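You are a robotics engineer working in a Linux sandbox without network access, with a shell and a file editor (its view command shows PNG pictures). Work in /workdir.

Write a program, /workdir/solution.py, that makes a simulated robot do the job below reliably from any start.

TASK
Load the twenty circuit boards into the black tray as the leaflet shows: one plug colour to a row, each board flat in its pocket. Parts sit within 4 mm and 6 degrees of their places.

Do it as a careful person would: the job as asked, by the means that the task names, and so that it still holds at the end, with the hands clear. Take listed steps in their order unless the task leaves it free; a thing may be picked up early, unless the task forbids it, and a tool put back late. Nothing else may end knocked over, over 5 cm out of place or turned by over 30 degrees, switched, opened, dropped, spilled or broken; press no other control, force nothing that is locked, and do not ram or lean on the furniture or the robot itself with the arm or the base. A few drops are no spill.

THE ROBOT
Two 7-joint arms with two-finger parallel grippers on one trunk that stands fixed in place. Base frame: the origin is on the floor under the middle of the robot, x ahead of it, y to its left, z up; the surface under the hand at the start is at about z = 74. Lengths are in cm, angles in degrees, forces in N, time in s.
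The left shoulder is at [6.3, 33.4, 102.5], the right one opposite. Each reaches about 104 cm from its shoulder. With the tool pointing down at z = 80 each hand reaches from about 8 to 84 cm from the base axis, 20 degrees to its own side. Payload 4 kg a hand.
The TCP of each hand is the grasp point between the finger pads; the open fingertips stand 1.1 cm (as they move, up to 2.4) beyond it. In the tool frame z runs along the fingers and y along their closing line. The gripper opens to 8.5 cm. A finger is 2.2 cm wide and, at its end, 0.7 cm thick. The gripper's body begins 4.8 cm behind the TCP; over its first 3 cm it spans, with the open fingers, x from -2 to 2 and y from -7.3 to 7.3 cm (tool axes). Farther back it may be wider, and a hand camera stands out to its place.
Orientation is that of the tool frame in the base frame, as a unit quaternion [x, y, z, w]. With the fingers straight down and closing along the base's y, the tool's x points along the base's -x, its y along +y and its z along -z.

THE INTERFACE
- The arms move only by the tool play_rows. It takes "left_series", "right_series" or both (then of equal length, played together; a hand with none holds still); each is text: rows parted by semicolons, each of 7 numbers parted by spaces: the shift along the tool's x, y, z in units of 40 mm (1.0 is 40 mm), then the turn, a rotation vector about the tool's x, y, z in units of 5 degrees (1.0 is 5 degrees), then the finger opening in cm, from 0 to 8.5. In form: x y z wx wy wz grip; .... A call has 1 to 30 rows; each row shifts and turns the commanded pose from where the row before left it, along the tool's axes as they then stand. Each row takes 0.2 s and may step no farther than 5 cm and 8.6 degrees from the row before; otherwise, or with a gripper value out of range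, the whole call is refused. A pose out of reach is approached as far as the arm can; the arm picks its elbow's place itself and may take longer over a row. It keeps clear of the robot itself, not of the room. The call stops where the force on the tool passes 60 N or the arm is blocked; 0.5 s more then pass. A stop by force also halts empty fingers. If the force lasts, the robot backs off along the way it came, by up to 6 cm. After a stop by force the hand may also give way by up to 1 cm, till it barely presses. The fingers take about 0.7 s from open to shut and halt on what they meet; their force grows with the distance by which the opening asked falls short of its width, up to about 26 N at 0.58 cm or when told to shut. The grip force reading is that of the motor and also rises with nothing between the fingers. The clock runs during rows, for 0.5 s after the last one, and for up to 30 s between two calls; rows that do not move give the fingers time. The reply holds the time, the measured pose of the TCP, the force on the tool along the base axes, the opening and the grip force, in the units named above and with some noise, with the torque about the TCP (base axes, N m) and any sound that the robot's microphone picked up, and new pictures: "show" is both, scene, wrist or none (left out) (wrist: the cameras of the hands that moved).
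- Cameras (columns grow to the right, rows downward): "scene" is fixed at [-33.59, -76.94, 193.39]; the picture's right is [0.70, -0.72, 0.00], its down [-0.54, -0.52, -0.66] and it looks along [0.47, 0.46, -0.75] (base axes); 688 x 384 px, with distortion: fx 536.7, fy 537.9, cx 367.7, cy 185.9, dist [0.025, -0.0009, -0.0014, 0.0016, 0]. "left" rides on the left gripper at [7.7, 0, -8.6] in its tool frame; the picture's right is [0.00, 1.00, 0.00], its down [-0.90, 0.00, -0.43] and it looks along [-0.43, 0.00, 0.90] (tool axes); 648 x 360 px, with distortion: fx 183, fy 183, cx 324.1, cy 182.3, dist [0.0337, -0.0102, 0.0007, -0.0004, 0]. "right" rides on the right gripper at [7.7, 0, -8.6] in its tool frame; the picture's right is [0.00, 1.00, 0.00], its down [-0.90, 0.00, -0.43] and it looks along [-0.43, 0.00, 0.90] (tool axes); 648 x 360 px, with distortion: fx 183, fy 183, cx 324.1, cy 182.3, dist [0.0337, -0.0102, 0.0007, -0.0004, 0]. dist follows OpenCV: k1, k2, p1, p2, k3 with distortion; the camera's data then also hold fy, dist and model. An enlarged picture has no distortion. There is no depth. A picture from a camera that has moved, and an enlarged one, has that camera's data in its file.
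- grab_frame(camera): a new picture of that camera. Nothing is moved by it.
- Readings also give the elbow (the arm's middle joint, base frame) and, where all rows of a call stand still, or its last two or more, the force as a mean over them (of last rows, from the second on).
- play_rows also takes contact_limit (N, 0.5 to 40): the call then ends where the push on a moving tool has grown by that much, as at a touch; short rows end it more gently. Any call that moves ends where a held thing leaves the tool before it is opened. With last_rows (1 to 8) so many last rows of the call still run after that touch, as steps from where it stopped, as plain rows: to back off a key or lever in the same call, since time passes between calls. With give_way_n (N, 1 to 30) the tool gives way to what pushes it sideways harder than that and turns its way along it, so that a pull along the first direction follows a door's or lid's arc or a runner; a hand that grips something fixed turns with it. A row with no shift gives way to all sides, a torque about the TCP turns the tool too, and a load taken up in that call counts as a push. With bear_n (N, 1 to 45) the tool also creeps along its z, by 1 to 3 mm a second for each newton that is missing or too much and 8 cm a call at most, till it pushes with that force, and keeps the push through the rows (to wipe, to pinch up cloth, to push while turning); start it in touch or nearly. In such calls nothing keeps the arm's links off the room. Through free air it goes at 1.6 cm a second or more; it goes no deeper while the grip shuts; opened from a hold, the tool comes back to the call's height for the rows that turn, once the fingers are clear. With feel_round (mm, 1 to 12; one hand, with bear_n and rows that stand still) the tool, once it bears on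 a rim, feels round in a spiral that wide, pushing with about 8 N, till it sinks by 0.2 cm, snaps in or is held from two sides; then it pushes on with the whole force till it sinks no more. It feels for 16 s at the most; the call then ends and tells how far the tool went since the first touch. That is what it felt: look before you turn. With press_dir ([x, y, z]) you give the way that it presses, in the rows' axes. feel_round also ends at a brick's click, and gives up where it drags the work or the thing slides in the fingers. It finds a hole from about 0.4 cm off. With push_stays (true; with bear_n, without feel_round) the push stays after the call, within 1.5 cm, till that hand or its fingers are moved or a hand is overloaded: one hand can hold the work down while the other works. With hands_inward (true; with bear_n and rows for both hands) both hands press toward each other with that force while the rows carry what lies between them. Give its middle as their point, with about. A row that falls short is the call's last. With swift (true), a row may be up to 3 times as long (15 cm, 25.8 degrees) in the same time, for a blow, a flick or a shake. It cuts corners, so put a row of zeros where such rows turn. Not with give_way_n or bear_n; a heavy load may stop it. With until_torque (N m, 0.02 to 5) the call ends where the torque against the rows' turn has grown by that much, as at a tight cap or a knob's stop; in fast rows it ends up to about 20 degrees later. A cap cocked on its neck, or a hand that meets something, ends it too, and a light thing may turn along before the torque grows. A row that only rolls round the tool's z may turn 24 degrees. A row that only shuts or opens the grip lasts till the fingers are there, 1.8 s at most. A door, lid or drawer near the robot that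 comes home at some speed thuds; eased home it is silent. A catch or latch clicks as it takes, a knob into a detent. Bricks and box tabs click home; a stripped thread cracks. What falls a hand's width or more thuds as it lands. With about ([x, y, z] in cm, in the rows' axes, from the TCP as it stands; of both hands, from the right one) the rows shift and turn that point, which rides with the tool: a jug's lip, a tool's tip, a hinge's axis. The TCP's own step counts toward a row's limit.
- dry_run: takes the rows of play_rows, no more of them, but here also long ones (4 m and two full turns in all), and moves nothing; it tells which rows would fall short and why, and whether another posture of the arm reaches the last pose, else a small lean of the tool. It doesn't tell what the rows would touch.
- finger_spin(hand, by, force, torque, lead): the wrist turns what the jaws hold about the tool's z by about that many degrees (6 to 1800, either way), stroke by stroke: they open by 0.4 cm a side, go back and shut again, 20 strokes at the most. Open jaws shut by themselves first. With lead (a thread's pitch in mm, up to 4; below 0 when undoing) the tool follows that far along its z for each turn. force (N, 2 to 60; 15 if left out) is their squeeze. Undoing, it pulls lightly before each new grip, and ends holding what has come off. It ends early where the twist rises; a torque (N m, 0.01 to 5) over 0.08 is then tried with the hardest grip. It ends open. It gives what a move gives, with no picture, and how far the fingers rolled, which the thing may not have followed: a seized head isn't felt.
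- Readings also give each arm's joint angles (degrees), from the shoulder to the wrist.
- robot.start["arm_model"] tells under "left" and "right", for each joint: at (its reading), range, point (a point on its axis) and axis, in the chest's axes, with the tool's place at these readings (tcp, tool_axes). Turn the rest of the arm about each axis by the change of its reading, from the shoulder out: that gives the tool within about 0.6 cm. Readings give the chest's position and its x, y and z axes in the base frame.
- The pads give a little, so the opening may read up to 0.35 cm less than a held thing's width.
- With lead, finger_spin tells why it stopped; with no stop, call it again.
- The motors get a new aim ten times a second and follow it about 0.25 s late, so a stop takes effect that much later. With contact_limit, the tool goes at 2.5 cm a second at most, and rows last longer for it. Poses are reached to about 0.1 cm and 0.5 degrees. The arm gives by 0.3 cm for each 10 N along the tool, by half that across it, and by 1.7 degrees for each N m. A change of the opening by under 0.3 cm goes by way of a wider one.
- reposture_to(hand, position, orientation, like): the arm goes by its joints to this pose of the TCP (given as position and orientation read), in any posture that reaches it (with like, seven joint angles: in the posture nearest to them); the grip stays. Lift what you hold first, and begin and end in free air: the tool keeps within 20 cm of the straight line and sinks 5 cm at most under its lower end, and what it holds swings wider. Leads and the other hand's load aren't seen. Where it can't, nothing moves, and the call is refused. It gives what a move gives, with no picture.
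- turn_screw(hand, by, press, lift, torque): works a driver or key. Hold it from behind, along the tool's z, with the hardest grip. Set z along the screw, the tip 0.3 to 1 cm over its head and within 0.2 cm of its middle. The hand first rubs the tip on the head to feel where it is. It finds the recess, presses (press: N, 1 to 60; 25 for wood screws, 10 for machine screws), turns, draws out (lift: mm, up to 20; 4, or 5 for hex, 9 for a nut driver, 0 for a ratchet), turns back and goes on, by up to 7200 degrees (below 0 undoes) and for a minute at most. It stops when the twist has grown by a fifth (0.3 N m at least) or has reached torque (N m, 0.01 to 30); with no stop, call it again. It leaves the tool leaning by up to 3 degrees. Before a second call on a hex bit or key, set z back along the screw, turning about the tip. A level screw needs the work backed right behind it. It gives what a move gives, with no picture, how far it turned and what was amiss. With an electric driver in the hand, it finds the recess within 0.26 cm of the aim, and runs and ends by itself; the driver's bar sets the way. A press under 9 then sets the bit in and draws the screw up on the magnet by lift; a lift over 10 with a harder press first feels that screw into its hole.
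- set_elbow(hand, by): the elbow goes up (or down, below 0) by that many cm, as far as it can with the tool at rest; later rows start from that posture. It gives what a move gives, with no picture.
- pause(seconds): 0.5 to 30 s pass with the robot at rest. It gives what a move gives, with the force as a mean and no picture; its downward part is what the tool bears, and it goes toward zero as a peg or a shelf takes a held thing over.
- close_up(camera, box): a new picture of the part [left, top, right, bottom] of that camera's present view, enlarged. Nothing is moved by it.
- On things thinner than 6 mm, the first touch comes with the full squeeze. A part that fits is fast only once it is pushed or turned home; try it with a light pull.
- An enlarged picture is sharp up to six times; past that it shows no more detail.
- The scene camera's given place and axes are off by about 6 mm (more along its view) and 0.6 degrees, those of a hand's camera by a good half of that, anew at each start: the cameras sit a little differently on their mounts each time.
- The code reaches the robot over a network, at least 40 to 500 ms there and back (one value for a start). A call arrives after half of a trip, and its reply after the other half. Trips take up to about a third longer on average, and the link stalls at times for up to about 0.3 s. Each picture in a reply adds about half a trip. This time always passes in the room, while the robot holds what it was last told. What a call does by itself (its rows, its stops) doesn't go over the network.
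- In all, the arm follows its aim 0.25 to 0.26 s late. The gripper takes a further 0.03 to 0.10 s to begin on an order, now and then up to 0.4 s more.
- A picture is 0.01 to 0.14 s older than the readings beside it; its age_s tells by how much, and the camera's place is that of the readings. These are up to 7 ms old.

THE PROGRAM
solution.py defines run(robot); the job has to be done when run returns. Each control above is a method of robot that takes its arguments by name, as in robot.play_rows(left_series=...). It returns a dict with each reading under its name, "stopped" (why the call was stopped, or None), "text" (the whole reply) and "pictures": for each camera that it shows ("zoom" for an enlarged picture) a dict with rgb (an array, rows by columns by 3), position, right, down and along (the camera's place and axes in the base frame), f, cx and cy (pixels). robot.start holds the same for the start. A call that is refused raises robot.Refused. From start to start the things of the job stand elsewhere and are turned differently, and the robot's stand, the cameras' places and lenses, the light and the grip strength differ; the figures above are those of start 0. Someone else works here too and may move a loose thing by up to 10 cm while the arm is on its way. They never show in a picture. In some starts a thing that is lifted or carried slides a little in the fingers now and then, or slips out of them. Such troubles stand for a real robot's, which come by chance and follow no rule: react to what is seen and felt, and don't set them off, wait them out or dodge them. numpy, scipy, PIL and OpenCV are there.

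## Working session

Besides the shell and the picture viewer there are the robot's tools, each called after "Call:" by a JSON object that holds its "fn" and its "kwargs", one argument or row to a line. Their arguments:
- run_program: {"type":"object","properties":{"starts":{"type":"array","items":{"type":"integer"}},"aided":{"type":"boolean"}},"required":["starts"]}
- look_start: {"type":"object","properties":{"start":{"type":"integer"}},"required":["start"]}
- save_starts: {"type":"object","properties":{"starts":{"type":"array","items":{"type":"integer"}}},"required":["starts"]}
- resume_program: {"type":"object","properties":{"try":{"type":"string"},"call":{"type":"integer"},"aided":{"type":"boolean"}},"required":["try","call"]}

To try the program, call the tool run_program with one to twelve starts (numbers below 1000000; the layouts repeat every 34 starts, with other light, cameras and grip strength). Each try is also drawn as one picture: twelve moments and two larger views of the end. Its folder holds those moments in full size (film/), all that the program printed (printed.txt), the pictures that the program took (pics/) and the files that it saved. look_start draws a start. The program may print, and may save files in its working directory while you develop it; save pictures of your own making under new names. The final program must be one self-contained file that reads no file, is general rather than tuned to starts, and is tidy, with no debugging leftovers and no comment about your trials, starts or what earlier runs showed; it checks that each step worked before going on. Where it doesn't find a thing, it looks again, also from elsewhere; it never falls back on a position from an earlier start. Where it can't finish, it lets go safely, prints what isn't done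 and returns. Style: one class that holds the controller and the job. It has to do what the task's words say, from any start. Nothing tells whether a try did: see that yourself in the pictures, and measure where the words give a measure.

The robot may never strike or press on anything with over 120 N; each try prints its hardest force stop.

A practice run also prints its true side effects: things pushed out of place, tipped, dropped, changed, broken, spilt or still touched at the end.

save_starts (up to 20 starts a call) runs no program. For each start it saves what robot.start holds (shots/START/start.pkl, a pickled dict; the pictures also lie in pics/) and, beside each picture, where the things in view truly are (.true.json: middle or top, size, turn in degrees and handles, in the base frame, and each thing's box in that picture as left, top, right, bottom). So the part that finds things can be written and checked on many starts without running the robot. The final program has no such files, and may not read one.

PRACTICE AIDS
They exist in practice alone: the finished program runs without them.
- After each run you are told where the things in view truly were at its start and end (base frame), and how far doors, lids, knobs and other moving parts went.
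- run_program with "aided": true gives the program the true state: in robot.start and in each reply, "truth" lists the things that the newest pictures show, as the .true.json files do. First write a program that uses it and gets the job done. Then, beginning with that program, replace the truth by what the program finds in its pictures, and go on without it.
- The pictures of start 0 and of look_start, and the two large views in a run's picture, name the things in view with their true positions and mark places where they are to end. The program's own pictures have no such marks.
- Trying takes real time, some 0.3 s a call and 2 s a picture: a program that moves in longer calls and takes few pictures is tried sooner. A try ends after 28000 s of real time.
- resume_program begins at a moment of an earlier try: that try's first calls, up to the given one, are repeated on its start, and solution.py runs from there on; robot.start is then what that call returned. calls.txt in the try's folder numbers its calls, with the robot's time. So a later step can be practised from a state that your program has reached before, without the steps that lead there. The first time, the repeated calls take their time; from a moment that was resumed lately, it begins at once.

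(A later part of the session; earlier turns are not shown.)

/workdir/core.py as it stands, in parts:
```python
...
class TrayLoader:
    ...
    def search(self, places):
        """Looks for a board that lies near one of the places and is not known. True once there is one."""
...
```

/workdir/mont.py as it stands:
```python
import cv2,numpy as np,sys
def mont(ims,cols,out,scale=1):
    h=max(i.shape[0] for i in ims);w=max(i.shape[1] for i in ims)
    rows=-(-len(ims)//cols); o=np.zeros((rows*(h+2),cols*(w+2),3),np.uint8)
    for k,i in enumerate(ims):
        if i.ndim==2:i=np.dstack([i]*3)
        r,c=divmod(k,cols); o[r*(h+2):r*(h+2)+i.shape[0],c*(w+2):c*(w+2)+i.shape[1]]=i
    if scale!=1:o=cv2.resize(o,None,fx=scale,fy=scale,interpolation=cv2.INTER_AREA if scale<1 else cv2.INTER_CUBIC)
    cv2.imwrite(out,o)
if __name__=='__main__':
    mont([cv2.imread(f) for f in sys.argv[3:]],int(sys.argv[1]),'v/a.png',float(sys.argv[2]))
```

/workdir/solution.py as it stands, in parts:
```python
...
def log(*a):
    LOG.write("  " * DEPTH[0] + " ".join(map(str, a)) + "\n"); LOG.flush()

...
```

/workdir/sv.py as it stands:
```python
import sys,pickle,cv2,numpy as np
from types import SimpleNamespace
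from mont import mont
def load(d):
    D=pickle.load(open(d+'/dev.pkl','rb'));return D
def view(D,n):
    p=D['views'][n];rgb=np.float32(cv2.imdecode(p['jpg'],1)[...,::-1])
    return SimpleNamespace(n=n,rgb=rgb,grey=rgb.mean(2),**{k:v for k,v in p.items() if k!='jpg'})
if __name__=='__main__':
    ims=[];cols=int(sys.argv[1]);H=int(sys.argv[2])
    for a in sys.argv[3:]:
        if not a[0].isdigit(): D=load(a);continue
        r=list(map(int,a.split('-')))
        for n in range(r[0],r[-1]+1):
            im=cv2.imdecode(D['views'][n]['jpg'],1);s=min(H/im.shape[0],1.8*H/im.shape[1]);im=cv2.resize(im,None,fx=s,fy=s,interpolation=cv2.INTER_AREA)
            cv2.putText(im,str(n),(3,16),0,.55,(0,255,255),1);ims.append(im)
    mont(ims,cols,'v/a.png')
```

Call:
{"fn": "run_program", "kwargs": {
  "starts": [5,6,9,10,11]
}}

```text
start 5: the program ran to its end; ended at 3206 s after 2140 calls; force stops 0; side effects: none; picture: runs/014_start5/film.png
truly, at the start (base frame, cm): white-plug board middle [71.5, -59.1, 75.1], turned 109.0 degrees; white-plug board middle [55.9, -31.9, 75.1], turned -167.0 degrees; white-plug board middle [44.2, -34.0, 75.1], turned 100.0 degrees; white-plug board middle [78.5, 46.9, 75.1], turned -67.0 degrees; white-plug board middle [62.0, -46.1, 75.1], turned -107.0 degrees; orange-plug board middle [81.9, -33.8, 75.1], turned -177.0 degrees; orange-plug board middle [43.6, 31.5, 75.1], turned 163.0 degrees; orange-plug board middle [57.1, 30.8, 75.1], turned -137.0 degrees; orange-plug board middle [42.6, 54.9, 75.1], turned 32.0 degrees; orange-plug board middle [48.6, -57.3, 75.1], turned -164.0 degrees; blue-plug board middle [53.8, 54.7, 75.2], turned 8.0 degrees; blue-plug board middle [70.8, -27.3, 75.2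], turned 118.0 degrees; blue-plug board middle [66.8, 58.3, 75.2], turned -179.0 degrees; blue-plug board middle [82.4, -46.4, 75.2], turned 37.0 degrees; blue-plug board middle [44.2, -46.1, 75.2], turned -101.0 degrees; black-plug board middle [38.1, -57.9, 75.2], turned 166.0 degrees
truly, at the end (base frame, cm): white-plug board middle [82.0, 14.7, 78.2], turned -90.0 degrees; white-plug board middle [82.0, -7.3, 78.2], turned -90.0 degrees; white-plug board middle [82.0, -14.7, 78.2], turned -90.0 degrees; white-plug board middle [81.8, 7.2, 78.2], turned -90.0 degrees; white-plug board middle [81.8, 0.1, 78.2], turned -90.0 degrees; orange-plug board middle [70.5, -7.4, 78.2], turned -90.0 degrees; orange-plug board middle [70.6, 14.8, 78.2], turned -90.0 degrees; orange-plug board middle [70.9, 7.3, 78.2], turned -91.0 degrees; orange-plug board middle [70.7, 0.0, 78.2], turned -90.0 degrees; orange-plug board middle [70.8, -14.8, 78.2], turned -90.0 degrees; blue-plug board middle [59.6, 7.2, 78.3], turned -90.0 degrees; blue-plug board middle [59.3, -7.2, 78.3], turned -90.0 degrees; blue-plug board middle [59.4, 14.7, 78.3], turned -90.0 degrees; blue-plug board middle [59.6, -0.1, 78.3], turned -90.0 degrees; blue-plug board middle [59.4, -14.7, 78.3], turned -89.0 degrees; black-plug board middle [48.5, -7.4, 78.3], turned -90.0 degrees
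drops 11
Not done. Boards missing from their rows: 1 black.
picks 37 calls 2140 pics 562 sim 3206 real 1979 cpu 171

start 6: the program ran to its end; ended at 2790 s after 2196 calls; force stops 0; side effects: none; picture: runs/014_start6/film.png
truly, at the start (base frame, cm): white-plug board middle [58.6, -58.1, 75.1], turned -73.0 degrees; white-plug board middle [45.4, -29.0, 75.1], turned -29.0 degrees; white-plug board middle [30.0, -30.5, 75.1], turned 103.0 degrees; white-plug board middle [61.2, 27.3, 75.1], turned 117.0 degrees; white-plug board middle [54.7, -44.1, 75.1], turned -177.0 degrees; orange-plug board middle [71.9, -29.7, 75.1], turned 82.0 degrees; orange-plug board middle [27.2, 28.4, 75.1], turned 65.0 degrees; orange-plug board middle [45.9, 30.2, 75.1], turned 139.0 degrees; orange-plug board middle [28.9, 53.3, 75.1], turned -98.0 degrees; orange-plug board middle [44.6, -59.3, 75.1], turned -7.0 degrees; blue-plug board middle [42.7, 59.0, 75.2], turned -71.0 degrees; blue-plug board middle [59.8, -28.5, 75.2], turned -102.0 degrees; blue-plug board middle [56.9, 53.8, 75.2], turned 14.0 degrees; blue-plug board middle [69.0, -45.3, 75.2], turned -34.0 degrees; blue-plug board middle [27.9, -42.7, 75.2], turned -125.0 degrees; black-plug board middle [40.3, -43.8, 75.2], turned 22.0 degrees
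truly, at the end (base frame, cm): white-plug board middle [72.0, -7.2, 78.2], turned -90.0 degrees; white-plug board middle [71.9, -14.6, 78.2], turned -90.0 degrees; white-plug board middle [72.0, 7.5, 78.2], turned -91.0 degrees; white-plug board middle [72.0, 15.0, 78.2], turned -89.0 degrees; white-plug board middle [80.4, -23.0, 76.7], turned -90.0 degrees; orange-plug board middle [60.7, 7.5, 78.2], turned -90.0 degrees; orange-plug board middle [60.9, -7.4, 78.2], turned -90.0 degrees; orange-plug board middle [60.7, 0.2, 78.2], turned -90.0 degrees; orange-plug board middle [60.8, 14.9, 78.2], turned -89.0 degrees; orange-plug board middle [60.8, -14.7, 78.2], turned -90.0 degrees; blue-plug board middle [49.6, 15.0, 78.3], turned -90.0 degrees; blue-plug board middle [49.4, 0.0, 78.3], turned -90.0 degrees; blue-plug board middle [49.6, 7.4, 78.3], turned -90.0 degrees; blue-plug board middle [49.5, -7.4, 78.3], turned -90.0 degrees; blue-plug board middle [49.3, -14.6, 78.3], turned -89.0 degrees; black-plug board middle [38.6, -7.4, 78.3], turned -91.0 degrees
drops 8
Not done. Boards missing from their rows: 1 white.
picks 34 calls 2196 pics 593 sim 2790 real 1804 cpu 134

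start 9: the program ran to its end; ended at 1688 s after 1129 calls; force stops 0; side effects: none; picture: runs/014_start9/film.png
truly, at the start (base frame, cm): white-plug board middle [75.7, -38.1, 75.1], turned 47.0 degrees; white-plug board middle [47.6, -17.6, 75.1], turned -78.0 degrees; white-plug board middle [33.6, -13.9, 75.1], turned 127.0 degrees; white-plug board middle [84.6, 46.8, 75.1], turned -179.0 degrees; white-plug board middle [45.3, -26.7, 75.1], turned 94.0 degrees; orange-plug board middle [74.0, -26.8, 75.1], turned -114.0 degrees; orange-plug board middle [37.4, 47.0, 75.1], turned -95.0 degrees; orange-plug board middle [48.6, 44.6, 75.1], turned -13.0 degrees; orange-plug board middle [35.7, 67.3, 75.1], turned -84.0 degrees; orange-plug board middle [51.6, -39.7, 75.1], turned -127.0 degrees; blue-plug board middle [47.4, 73.5, 75.2], turned -86.0 degrees; blue-plug board middle [62.6, -13.7, 75.2], turned -124.0 degrees; blue-plug board middle [58.7, 72.6, 75.2], turned 172.0 degrees; blue-plug board middle [63.7, -26.5, 75.2], turned 5.0 degrees; blue-plug board middle [32.8, -28.3, 75.2], turned 155.0 degrees; black-plug board middle [38.7, -45.6, 75.2], turned -100.0 degrees
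truly, at the end (base frame, cm): white-plug board middle [77.0, 15.0, 78.2], turned -90.0 degrees; white-plug board middle [77.0, 22.3, 78.2], turned -90.0 degrees; white-plug board middle [77.0, 29.7, 78.2], turned -90.0 degrees; white-plug board middle [77.1, 0.3, 78.2], turned -90.0 degrees; white-plug board middle [77.1, 7.6, 78.2], turned -90.0 degrees; orange-plug board middle [65.5, 7.7, 78.2], turned -89.0 degrees; orange-plug board middle [65.6, 29.5, 78.2], turned -90.0 degrees; orange-plug board middle [72.2, 43.5, 74.7], turned -92.0 degrees; orange-plug board middle [65.0, 43.8, 74.8], turned 52.0 degrees; orange-plug board middle [65.6, 0.1, 78.2], turned -90.0 degrees; blue-plug board middle [54.5, 29.6, 78.3], turned -90.0 degrees; blue-plug board middle [54.7, 7.4, 78.3], turned -90.0 degrees; blue-plug board middle [54.5, 15.0, 78.3], turned -90.0 degrees; blue-plug board middle [54.6, 0.1, 78.3], turned -90.0 degrees; blue-plug board middle [54.5, 22.5, 78.3], turned -90.0 degrees; black-plug board middle [43.4, 0.2, 78.3], turned -90.0 degrees
drops 13
Not done. Boards missing from their rows: 2 orange, 1 black.
picks 41 calls 1129 pics 295 sim 1688 real 1089 cpu 126

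start 10: the program ran to its end; ended at 1898 s after 1279 calls; force stops 0; side effects: none; picture: runs/014_start10/film.png
truly, at the start (base frame, cm): white-plug board middle [80.3, -47.6, 75.1], turned -1.0 degrees; white-plug board middle [52.4, -29.3, 75.1], turned -174.0 degrees; white-plug board middle [39.9, -29.8, 75.1], turned 92.0 degrees; white-plug board middle [72.9, 56.2, 75.1], turned 10.0 degrees; white-plug board middle [54.4, -40.2, 75.1], turned 67.0 degrees; orange-plug board middle [82.0, -28.8, 75.1], turned 124.0 degrees; orange-plug board middle [34.2, 26.4, 75.1], turned -89.0 degrees; orange-plug board middle [75.8, 39.7, 75.1], turned -95.0 degrees; orange-plug board middle [41.7, 57.2, 75.1], turned 43.0 degrees; orange-plug board middle [59.8, -58.0, 75.1], turned 118.0 degrees; blue-plug board middle [49.1, 44.2, 75.2], turned -180.0 degrees; blue-plug board middle [66.3, -28.7, 75.2], turned -112.0 degrees; blue-plug board middle [57.2, 56.7, 75.2], turned -168.0 degrees; blue-plug board middle [68.1, -44.0, 75.2], turned 74.0 degrees; blue-plug board middle [41.1, -41.3, 75.2], turned -109.0 degrees; black-plug board middle [41.5, -55.1, 75.2], turned 159.0 degrees
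truly, at the end (base frame, cm): white-plug board middle [77.0, 7.2, 78.2], turned -90.0 degrees; white-plug board middle [76.9, -14.8, 78.2], turned -90.0 degrees; white-plug board middle [77.0, 14.5, 78.2], turned -89.0 degrees; white-plug board middle [76.9, -0.1, 78.2], turned -90.0 degrees; white-plug board middle [76.9, -7.4, 78.2], turned -90.0 degrees; orange-plug board middle [65.7, 14.6, 78.2], turned -89.0 degrees; orange-plug board middle [65.8, -14.5, 78.2], turned -90.0 degrees; orange-plug board middle [65.6, -0.1, 78.2], turned -90.0 degrees; orange-plug board middle [65.8, 7.3, 78.2], turned -90.0 degrees; orange-plug board middle [65.8, -7.3, 78.2], turned -90.0 degrees; blue-plug board middle [54.6, 14.6, 78.3], turned -90.0 degrees; blue-plug board middle [54.5, -7.1, 78.3], turned -90.0 degrees; blue-plug board middle [54.5, 7.4, 78.3], turned -90.0 degrees; blue-plug board middle [54.7, 0.0, 78.3], turned -90.0 degrees; blue-plug board middle [54.6, -14.8, 78.3], turned -90.0 degrees; black-plug board middle [43.4, -14.8, 78.3], turned -91.0 degrees
drops 13
Not done. Boards missing from their rows: 1 black.
picks 47 calls 1279 pics 322 sim 1898 real 1231 cpu 136

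start 11: the program ran to its end; ended at 1846 s after 1224 calls; force stops 0; side effects: none; picture: runs/014_start11/film.png
truly, at the start (base frame, cm): white-plug board middle [67.3, -40.6, 75.1], turned 8.0 degrees; white-plug board middle [44.5, -25.5, 75.1], turned 167.0 degrees; white-plug board middle [31.9, -29.7, 75.1], turned -73.0 degrees; white-plug board middle [64.7, 35.6, 75.1], turned 53.0 degrees; white-plug board middle [45.1, -36.9, 75.1], turned 84.0 degrees; orange-plug board middle [71.5, -24.4, 75.1], turned -41.0 degrees; orange-plug board middle [32.1, 34.2, 75.1], turned -75.0 degrees; orange-plug board middle [52.6, 37.7, 75.1], turned 164.0 degrees; orange-plug board middle [30.0, 63.5, 75.1], turned -144.0 degrees; orange-plug board middle [44.4, -48.6, 75.1], turned -47.0 degrees; blue-plug board middle [42.3, 58.1, 75.2], turned -150.0 degrees; blue-plug board middle [56.8, -24.3, 75.2], turned 106.0 degrees; blue-plug board middle [74.2, 60.6, 75.2], turned -173.0 degrees; blue-plug board middle [56.7, -49.1, 75.2], turned 130.0 degrees; blue-plug board middle [33.7, -40.4, 75.2], turned -3.0 degrees; black-plug board middle [30.7, -55.5, 75.2], turned 17.0 degrees
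truly, at the end (base frame, cm): white-plug board middle [71.9, 5.0, 78.2], turned -90.0 degrees; white-plug board middle [71.7, -2.2, 78.2], turned -90.0 degrees; white-plug board middle [72.0, -9.6, 78.2], turned -90.0 degrees; white-plug board middle [72.0, 19.7, 78.2], turned -90.0 degrees; white-plug board middle [72.1, 12.3, 78.2], turned -90.0 degrees; orange-plug board middle [60.8, -9.7, 78.2], turned -90.0 degrees; orange-plug board middle [60.7, -2.3, 78.2], turned -89.0 degrees; orange-plug board middle [60.7, 12.4, 78.2], turned -90.0 degrees; orange-plug board middle [60.8, 19.7, 78.2], turned -90.0 degrees; orange-plug board middle [60.7, 5.1, 78.2], turned -90.0 degrees; blue-plug board middle [49.5, 19.6, 78.3], turned -90.0 degrees; blue-plug board middle [49.5, 5.0, 78.3], turned -90.0 degrees; blue-plug board middle [49.6, 12.4, 78.3], turned -90.0 degrees; blue-plug board middle [49.6, -2.3, 78.3], turned -90.0 degrees; blue-plug board middle [49.6, -9.7, 78.3], turned -90.0 degrees; black-plug board middle [38.3, -2.4, 78.3], turned -90.0 degrees
drops 15
All twenty boards sit in their pockets.
picks 45 calls 1224 pics 287 sim 1846 real 1135 cpu 125
```

```bash
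cd /workdir && cat > ev.py <<'E'
import sys,re
d=sys.argv[1];a,b=int(sys.argv[2]),int(sys.argv[3]);pat=sys.argv[4] if len(sys.argv)>4 else r'DROP|STOP|^ *fits|^ *pick |=pick False|^ *push|^ *search|=search|^ *inspect|=inspect False|^ *recount|^ *visit|cinf|=measure False|=measure_held False|^ *load_row|=insert False'
L=open('runs/'+d+'/log.txt').read().split('\n')
for i,l in enumerate(L[a:b],a+1):
    if re.search(pat,l):
        l=re.sub(r' q \[.*?\]','',l.strip());l=re.sub(r'; the commanded.*','',l);l=re.sub(' +',' ',l);l=l.replace(' pk=None','').replace('stopped in ','').replace('the force on the tool changed by as much as was asked','touch')
        l=re.sub(r'\[([\d, ]{20,})\]',lambda m:str(sorted(set(map(int,m.group(1).split(','))))[::-1][:5]),l);l=re.sub(r'(\d\.\d)\d',r'\1',l)
        print(i,l[:190])
E
for s in 5 6 9 10; do echo == $s; grep "^end.*pk=None" runs/014_start$s/log.txt; grep -c "^end" runs/014_start$s/log.txt; python3 ev.py 014_start$s 0 99999 'DROP|=search False|^ *recount|^ *load_row|=plan_push' | cut -c1-90 | awk '{printf "%s %s %s | ",$1,$2,$3} END {print ""}'; done
```

```text
== 5
19
145 recount  | 147 load_row white | 174 DROP 6 | 278 DROP 6 | 504 =plan_push push<c18.5 | 532 =plan_push push<c17.6 | 559 =plan_push push<cinf | 561 load_row orange | 587 DROP 13 | 746 DROP 5 | 1026 load_row blue | 1053 DROP 26 | 1204 DROP 17 | 1306 DROP 11 | 1392 =plan_push push<c2.4 | 1479 recount  | 1533 =search False | 1705 load_row black | 1731 DROP 13 | 1893 DROP 8 | 2047 DROP 13 | 2126 recount  | 2260 recount  | 2325 load_row white | 2331 =plan_push push<c8.3 | 2368 =plan_push push<c9.8 | 2396 =plan_push push<c10.3 | 2423 =plan_push push<c10.2 | 2450 =plan_push push<c10.3 | 2477 =plan_push push<c9.8 | 2504 =plan_push push<c9.7 | 2531 =plan_push push<c9.6 | 2558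 =plan_push push<c9.6 | 2586 =plan_push push<c10.1 | 2613 =plan_push push<c10.0 | 2640 =plan_push push<c8.8 | 2667 =plan_push push<c9.8 | 2695 =plan_push push<c10.3 | 2722 =plan_push push<c9.8 | 2749 =plan_push push<c9.5 | 2776 =plan_push push<c9.7 | 2804 =plan_push push<c9.8 | 2831 =plan_push push<c10.2 | 2858 =plan_push push<c10.1 | 2885 =plan_push push<c8.6 | 2962 load_row orange | 2964 load_row blue | 2968 =plan_push ns | 2970 load_row black | 2971 recount  | 3007 DROP 15 | 3065 =search False | 3067 recount  | 3465 =search False | 3539 recount  | 3940 =search False | 3942 load_row white | 3944 load_row orange | 3946 load_row blue | 3948 load_row black | 3949 recount  | 4350 =search False | 
== 6
19
160 recount  | 162 load_row white | 285 DROP 10 | 521 DROP 7 | 604 =plan_push push<c18.3 | 643 =search False | 646 recount  | 1158 =search False | 1161 load_row orange | 1240 DROP 8 | 1402 DROP 19 | 1480 recount  | 1705 load_row blue | 1732 DROP 13 | 1780 DROP 6 | 1997 =plan_push push<cinf | 1999 load_row black | 2031 DROP 14 | 2079 DROP 14 | 2276 =plan_push push<c4.0 | 2308 =plan_push push<c2.7 | 2746 recount  | 2781 =search False | 2784 load_row white | 2790 =plan_push push<c17.2 | 2828 =search False | 2831 recount  | 3233 =search False | 3236 load_row orange | 3238 load_row blue | 3334 load_row black | 3411 recount  | 3809 =search False | 3811 load_row white | 3812 recount  | 4215 =search False | 4218 load_row orange | 4220 load_row blue | 4222 load_row black | 
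== 9
end <black P(72.48 45.48 74.16 y-42.0 t0.0) pk=None> 
end <orange T(70.68 42.40 76.04 y18.0 t17.3) pk=None> 
end <orange T(64.78 42.80 76.25 y157.4 t14.6) pk=None> 
20
150 recount  | 212 load_row white | 342 DROP 17 | 496 DROP 7 | 791 load_row orange | 817 DROP 8 | 917 DROP 6 | 1077 DROP 11 | 1110 =plan_push push<c19.2 | 1155 =plan_push push<c18.2 | 1223 DROP 6 | 1259 =plan_push push<cinf | 1261 =plan_push push<cinf | 1263 load_row blue | 1341 DROP 20 | 1451 DROP 2 | 1716 DROP 0 | 1799 =plan_push push<c3.9 | 1958 load_row black | 1984 DROP 9 | 2083 DROP 18 | 2181 DROP 13 | 2315 DROP 11 | 2396 =plan_push push<cinf | 2467 recount  | 2469 load_row white | 2471 load_row orange | 2481 =plan_push push<cinf | 2483 =plan_push push<cinf | 2485 load_row blue | 2487 load_row black | 2491 =plan_push push<cinf | 2558 recount  | 2560 load_row white | 2562 load_row orange | 2572 =plan_push push<cinf | 2574 =plan_push push<cinf | 2576 load_row blue | 2578 load_row black | 2582 =plan_push push<cinf | 
== 10
end <black P(43.46 -0.03 77.10 y-0.1 t6.8) pk=None> 
20
157 recount  | 159 load_row white | 185 DROP 7 | 331 DROP 10 | 586 =plan_push push<c2.6 | 777 load_row orange | 859 DROP 14 | 1087 DROP 15 | 1188 DROP 13 | 1414 DROP 8 | 1491 load_row blue | 1518 DROP 18 | 1722 DROP 4 | 1821 DROP 12 | 1855 =plan_push push<cinf | 1857 load_row black | 1967 DROP 7 | 2094 DROP 8 | 2216 DROP 13 | 2324 DROP 10 | 2375 =search False | 2449 =plan_push push<cinf | 2532 recount  | 2559 =search False | 2562 load_row white | 2564 load_row orange | 2566 load_row blue | 2572 =plan_push push<c5.3 | 2622 =plan_push push<cinf | 2624 load_row black | 2628 =plan_push push<cinf | 2702 recount  | 2729 =search False | 2732 load_row white | 2734 load_row orange | 2736 load_row blue | 2742 =plan_push push<c4.0 | 2875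 load_row black | 2879 =plan_push push<cinf | 
```

```bash
cd /workdir && python3 ev.py 014_start5 277 330;python3 ev.py 014_start5 495 560; echo; python3 ev.py 014_start5 2325 2400; python3 ev.py 014_start5 3006 3066; echo; python3 ev.py 014_start6 520 560; python3 ev.py 014_start6 600 645;  python3 ev.py 014_start6 2784 2830
```

```text
278 DROP 6 17 P(60.6 -26.8 82.9 y-62.5 t0.1)
281 =insert False
284 search arr(3, 3)
290 inspect [ 59.3 -24.9 75.1]
296 fits view47 [54] P(58.7 -26.2 74.0 y-95.0 t0.4)
298 =search True
302 pick leg<c0.8 <white P(58.7 -26.2 74.0 y-95.0 t0.0)> right g5(side0 lean-30 var0) -> P(81.8 -7.3 77.5 y0.0 t0.0) pk=True>
307 fits view48 [8, 9, 9] P(58.8 -26.0 74.2 y-98.7 t4.8)
320 fits view49 [46] P(58.9 -28.0 77.5 y-95.8 t0.2)
329 fits view50 [49] P(81.5 -7.3 81.4 y-0.1 t0.5)
497 fits view66 [46] P(81.8 14.7 77.1 y-0.3 t0.1)
502 =plan ns cinf
505 push push<c18.5 <white P(81.3 23.8 74.0 y-35.1 t0.0)> left T(87.7 24.8 77.3 y-60.0 t40.0) -> T(81.7 24.8 77.3 y-60.0 t40.0)>
520 visit <white P(81.3 23.8 74.0 y-35.1 t0.0)>
525 fits view67 [0, 25, 25] P(77.1 24.4 74.0 y-51.1 t0.5)
530 =plan ns cinf
533 push push<c17.6 <white P(77.1 24.4 74.0 y-51.0 t0.0)> left T(83.0 24.5 77.3 y-60.0 t40.0) -> T(77.0 24.5 77.3 y-60.0 t40.0)>
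547 visit <white P(77.1 24.4 74.0 y-51.0 t0.0)>
552 fits view68 [0, 32, 32, 0, 0] P(72.6 24.8 74.0 y-67.0 t0.7)
557 =plan ns cinf
559 =plan_push push<cinf <white P(72.6 24.8 74.0 y-67.0 t0.0)> left T(69.5 21.1 77.3 y0.0 t40.0) -> T(75.5 21.1 77.3 y0.0 t40.0)>

2327 =plan ns cinf
2329 =plan ns cinf
2332 push push<c8.3 <white P(57.1 23.2 74.0 y178.7 t0.0)> left T(58.0 23.7 77.3 y-105.0 t40.0) -> T(52.2 25.2 77.3 y-105.0 t40.0)>
2346 visit <white P(57.1 23.2 74.0 y178.7 t0.0)>
2351 fits view260 [0, 51, 51] P(53.1 24.1 74.0 y-171.1 t1.2)
2357 pick leg<c7.1 <white P(53.1 24.1 74.0 y-171.1 t0.0)> left g357(side3 lean5 var3) -> P(54.6 30.6 74.0 y150.0 t0.0) pk=False>
2362 fits view261 [12, 13, 11] P(53.2 24.2 73.8 y-171.0 t0.3)
2364 =pick False
2366 =plan ns cinf
2369 push push<c9.8 <white P(72.7 24.8 74.0 y-66.9 t0.0)> left T(77.9 24.3 77.3 y-60.0 t40.0) -> T(71.9 24.3 77.3 y-60.0 t40.0)>
2384 visit <white P(72.7 24.8 74.0 y-66.9 t0.0)>
2389 fits view262 [0, 55, 55] P(69.5 24.8 74.0 y-90.0 t0.5)
2394 =plan ns cinf
2397 push push<c10.3 <white P(69.5 24.8 74.0 y-90.0 t0.0)> left T(66.7 23.8 77.3 y90.0 t40.0) -> T(72.7 23.8 77.3 y90.0 t40.0)>
3007 DROP 15 30 P(50.5 9.6 82.1 y-95.7 t0.2)
3010 =insert False
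3013 search arr(3, 3)
3065 =search False

521 DROP 7 16 P(62.4 -25.3 83.0 y-43.9 t0.2)
524 =insert False
527 search arr(4, 3)
533 inspect [ 76.7 -24.6 75.2]
539 fits view65 [25, 23, 22, 18] P(71.9 -29.6 74.0 y172.4 t2.0) T(76.1 -25.2 75.9 y-14.2 t12.3)
541 =search True
545 =plan_turn ns cinf
546 =plan ns cinf
549 pick leg<c0.3 <white P(58.6 -58.0 74.1 y18.0 t0.0)> right g8(side0 lean-15 var0) -> P(71.8 -7.3 77.6 y0.0 t0.0) pk=True>
555 fits view66 [53] P(58.5 -58.0 74.1 y17.5 t0.2)
601 =plan_turn ns cinf
602 =plan ns cinf
605 push push<c18.3 <white T(76.1 -25.2 75.9 y-14.2 t12.3)> right T(69.1 -23.1 77.6 y90.0 t20.0) -> T(74.3 -26.1 77.6 y90.0 t20.0)>
620 visit <white T(76.1 -25.2 75.9 y-14.2 t12.3)>
625 fits view71 []
626 =measure False <white T(76.1 -25.2 75.9 y-14.2 t12.3)>
627 search [[ 76.1 -25.2 75.9 ]]
643 =search False
2787 =plan_turn ns cinf
2788 =plan ns cinf
2791 push push<c17.2 <white T(79.9 -26.1 78.0 y-1.3 t25.2)> right T(75.6 -30.2 77.6 y-120.0 t40.0) -> T(75.6 -24.2 77.6 y-120.0 t40.0)>
2800 #1358 t1894.3 play_rows right rows14 [ 75.6 -25.8 77.7] F [ 0.5 0. -0.5] o 0.0 g 18.7 STOP row 13 (right hand): touch
2805 visit <white T(79.9 -26.1 78.0 y-1.3 t25.2)>
2810 fits view320 []
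2811 =measure False <white T(79.9 -26.1 78.0 y-1.3 t25.2)>
2812 search [[ 79.9 -26.1 78.0]]
2828 =search False
```

```bash
cd /workdir && sed -n 3013,3064p runs/014_start5/log.txt | grep strays | head -8; sed -n 627,643p runs/014_start6/log.txt | grep strays;  python3 ev.py 014_start9 1076 1262 'DROP|fits.*(T\(|\[\])|^ *push|cinf|inspect|STOP'; python3 ev.py 014_start10 2323 2450 | head -32
```

```text
      strays view290 [49.13 2. 80.82] 18.00
      =strays [] 
      strays view291 [51.18 13.07 77.43] 18.00
      =strays [] 
      strays view292 [53.23 24.15 74.04] 18.00
      =strays [] 
      strays view293 [49.13 2. 80.82] 18.00
      =strays [] 
        strays view72 [ 76.15 -25.23 75.9 ] 18.00
        =strays [] 
        strays view73 [ 76.15 -25.23 75.9 ] 18.00
        =strays [] 
        strays view74 [ 76.15 -25.23 75.9 ] 18.00
        =strays [] 
1077 DROP 11 13 P(65.7 7.6 81.6 y0.1 t0.0)
1093 inspect [64.6 7.5 80.0]
1100 =inspect True
1105 =plan_turn ns cinf
1106 =plan ns cinf
1108 =plan ns cinf
1111 push push<c19.2 <orange T(61.9 39.7 76.0 y10.4 t18.2)> left T(54.5 39.1 78.1 y105.0 t20.0) -> T(60.3 40.7 78.1 y105.0 t20.0)>
1130 fits view129 [15] T(66.2 41.7 76.0 y23.4 t17.5)
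1136 =plan_turn ns cinf
1137 =plan ns cinf
1150 =plan_turn ns cinf
1151 =plan ns cinf
1153 =plan ns cinf
1156 push push<c18.2 <orange T(66.2 41.7 76.0 y23.4 t17.5)> left T(58.8 40.3 77.8 y105.0 t0.0) -> T(64.6 41.8 77.8 y105.0 t0.0)>
1175 fits view131 [19] T(70.6 42.4 76.0 y18.0 t17.3)
1181 =plan_turn ns cinf
1182 =plan ns cinf
1195 =plan_turn ns cinf
1196 =plan ns cinf
1223 DROP 6 13 P(65.0 36.8 83.1 y10.9 t0.3)
1240 inspect [62.7 43.9 75.2]
1246 fits view138 [16, 16] T(64.7 42.8 76.2 y157.4 t14.6)
1247 =inspect True
1252 =plan_turn ns cinf
1253 =plan ns cinf
1256 =plan_turn ns cinf
1257 =plan ns cinf
1259 =plan_push push<cinf <orange T(64.7 42.8 76.2 y157.4 t14.6)> left T(62.4 39.7 77.8 y0.0 t40.0) -> T(68.4 39.7 77.8 y0.0 t40.0)>
1261 =plan_push push<cinf <orange T(70.6 42.4 76.0 y18.0 t17.3)> left T(61.6 41.4 77.9 y0.0 t40.0) -> T(67.6 41.4 77.9 y0.0 t40.0)>
2324 DROP 10 49 P(70.6 19.9 82.8 y-73.2 t0.1)
2327 =insert False
2330 search arr(3, 3)
2336 inspect [74.1 20.4 82.9]
2342 fits view231 [44, 37, 32, 15, 14] P(73.5 19.4 82.0 y-98.6 t60.3) P(77.0 14.5 77.0 y0.8 t1.0) P(73.7 19.0 87.6 y-97.8 t55.7)
2344 =search True
2348 =plan_turn ns cinf
2349 =plan ns cinf
2352 pick leg<c0.0 <black P(73.7 19.0 87.6 y-97.8 t55.7)> left g11(side0 lean0 var0) -> P(43.3 0.0 77.4 y-0.1 t0.0) pk=True>
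2357 fits view232 [0]
2358 =measure False <black P(73.7 19.0 87.6 y-97.8 t55.7)>
2359 search [[73.7 19. 87.6]]
2375 =search False
2376 =pick False
2379 pick leg<c10.4 <black P(73.5 19.4 82.0 y-98.6 t60.3)> left g1172(side2 lean55 var12) -> P(43.3 0.0 77.4 y-0.1 t0.0) pk=True>
2384 fits view236 [49] P(73.5 19.5 82.0 y-98.3 t60.1)
2396 fits view237 [14, 14, 15] P(73.6 19.5 84.9 y-99.9 t62.8)
2405 fits view238 [14, 15, 14] P(43.3 0.0 81.4 y-0.4 t4.0)
2415 fits view239 [13, 13, 13, 15, 10] P(43.4 7.4 77.0 y0.4 t0.6) P(43.2 0.0 77.4 y-0.3 t12.2)
2417 =insert False
2423 fits view240 [11, 11, 12, 16, 12] P(43.4 7.5 76.8 y0.5 t2.2) P(43.3 0.0 81.4 y0.1 t8.0)
2434 fits view241 [14, 13, 14, 15, 9] P(43.4 7.5 76.9 y0.3 t0.8) P(43.3 0.0 77.6 y-0.2 t2.3)
2442 fits view242 [20, 19, 10, 8, 6] P(43.4 -0.0 77.1 y-0.1 t6.8) P(43.5 -7.3 76.6 y0.8 t2.8)
2447 =plan ns cinf
2449 =plan_push push<cinf <black P(43.4 -0.0 77.1 y-0.1 t6.8)> left T(41.6 0.0 80.0 y0.0 t40.0) -> T(47.6 0.0 80.0 y0.0 t40.0)>
```

```bash
cd /workdir && python3 sv.py 5 220 runs/014_start5 48 68 290-293 runs/014_start6 65 71 72 320 321 runs/014_start9 131 138 runs/014_start10 231 236-242 320 321
```

```text
(no output)
```

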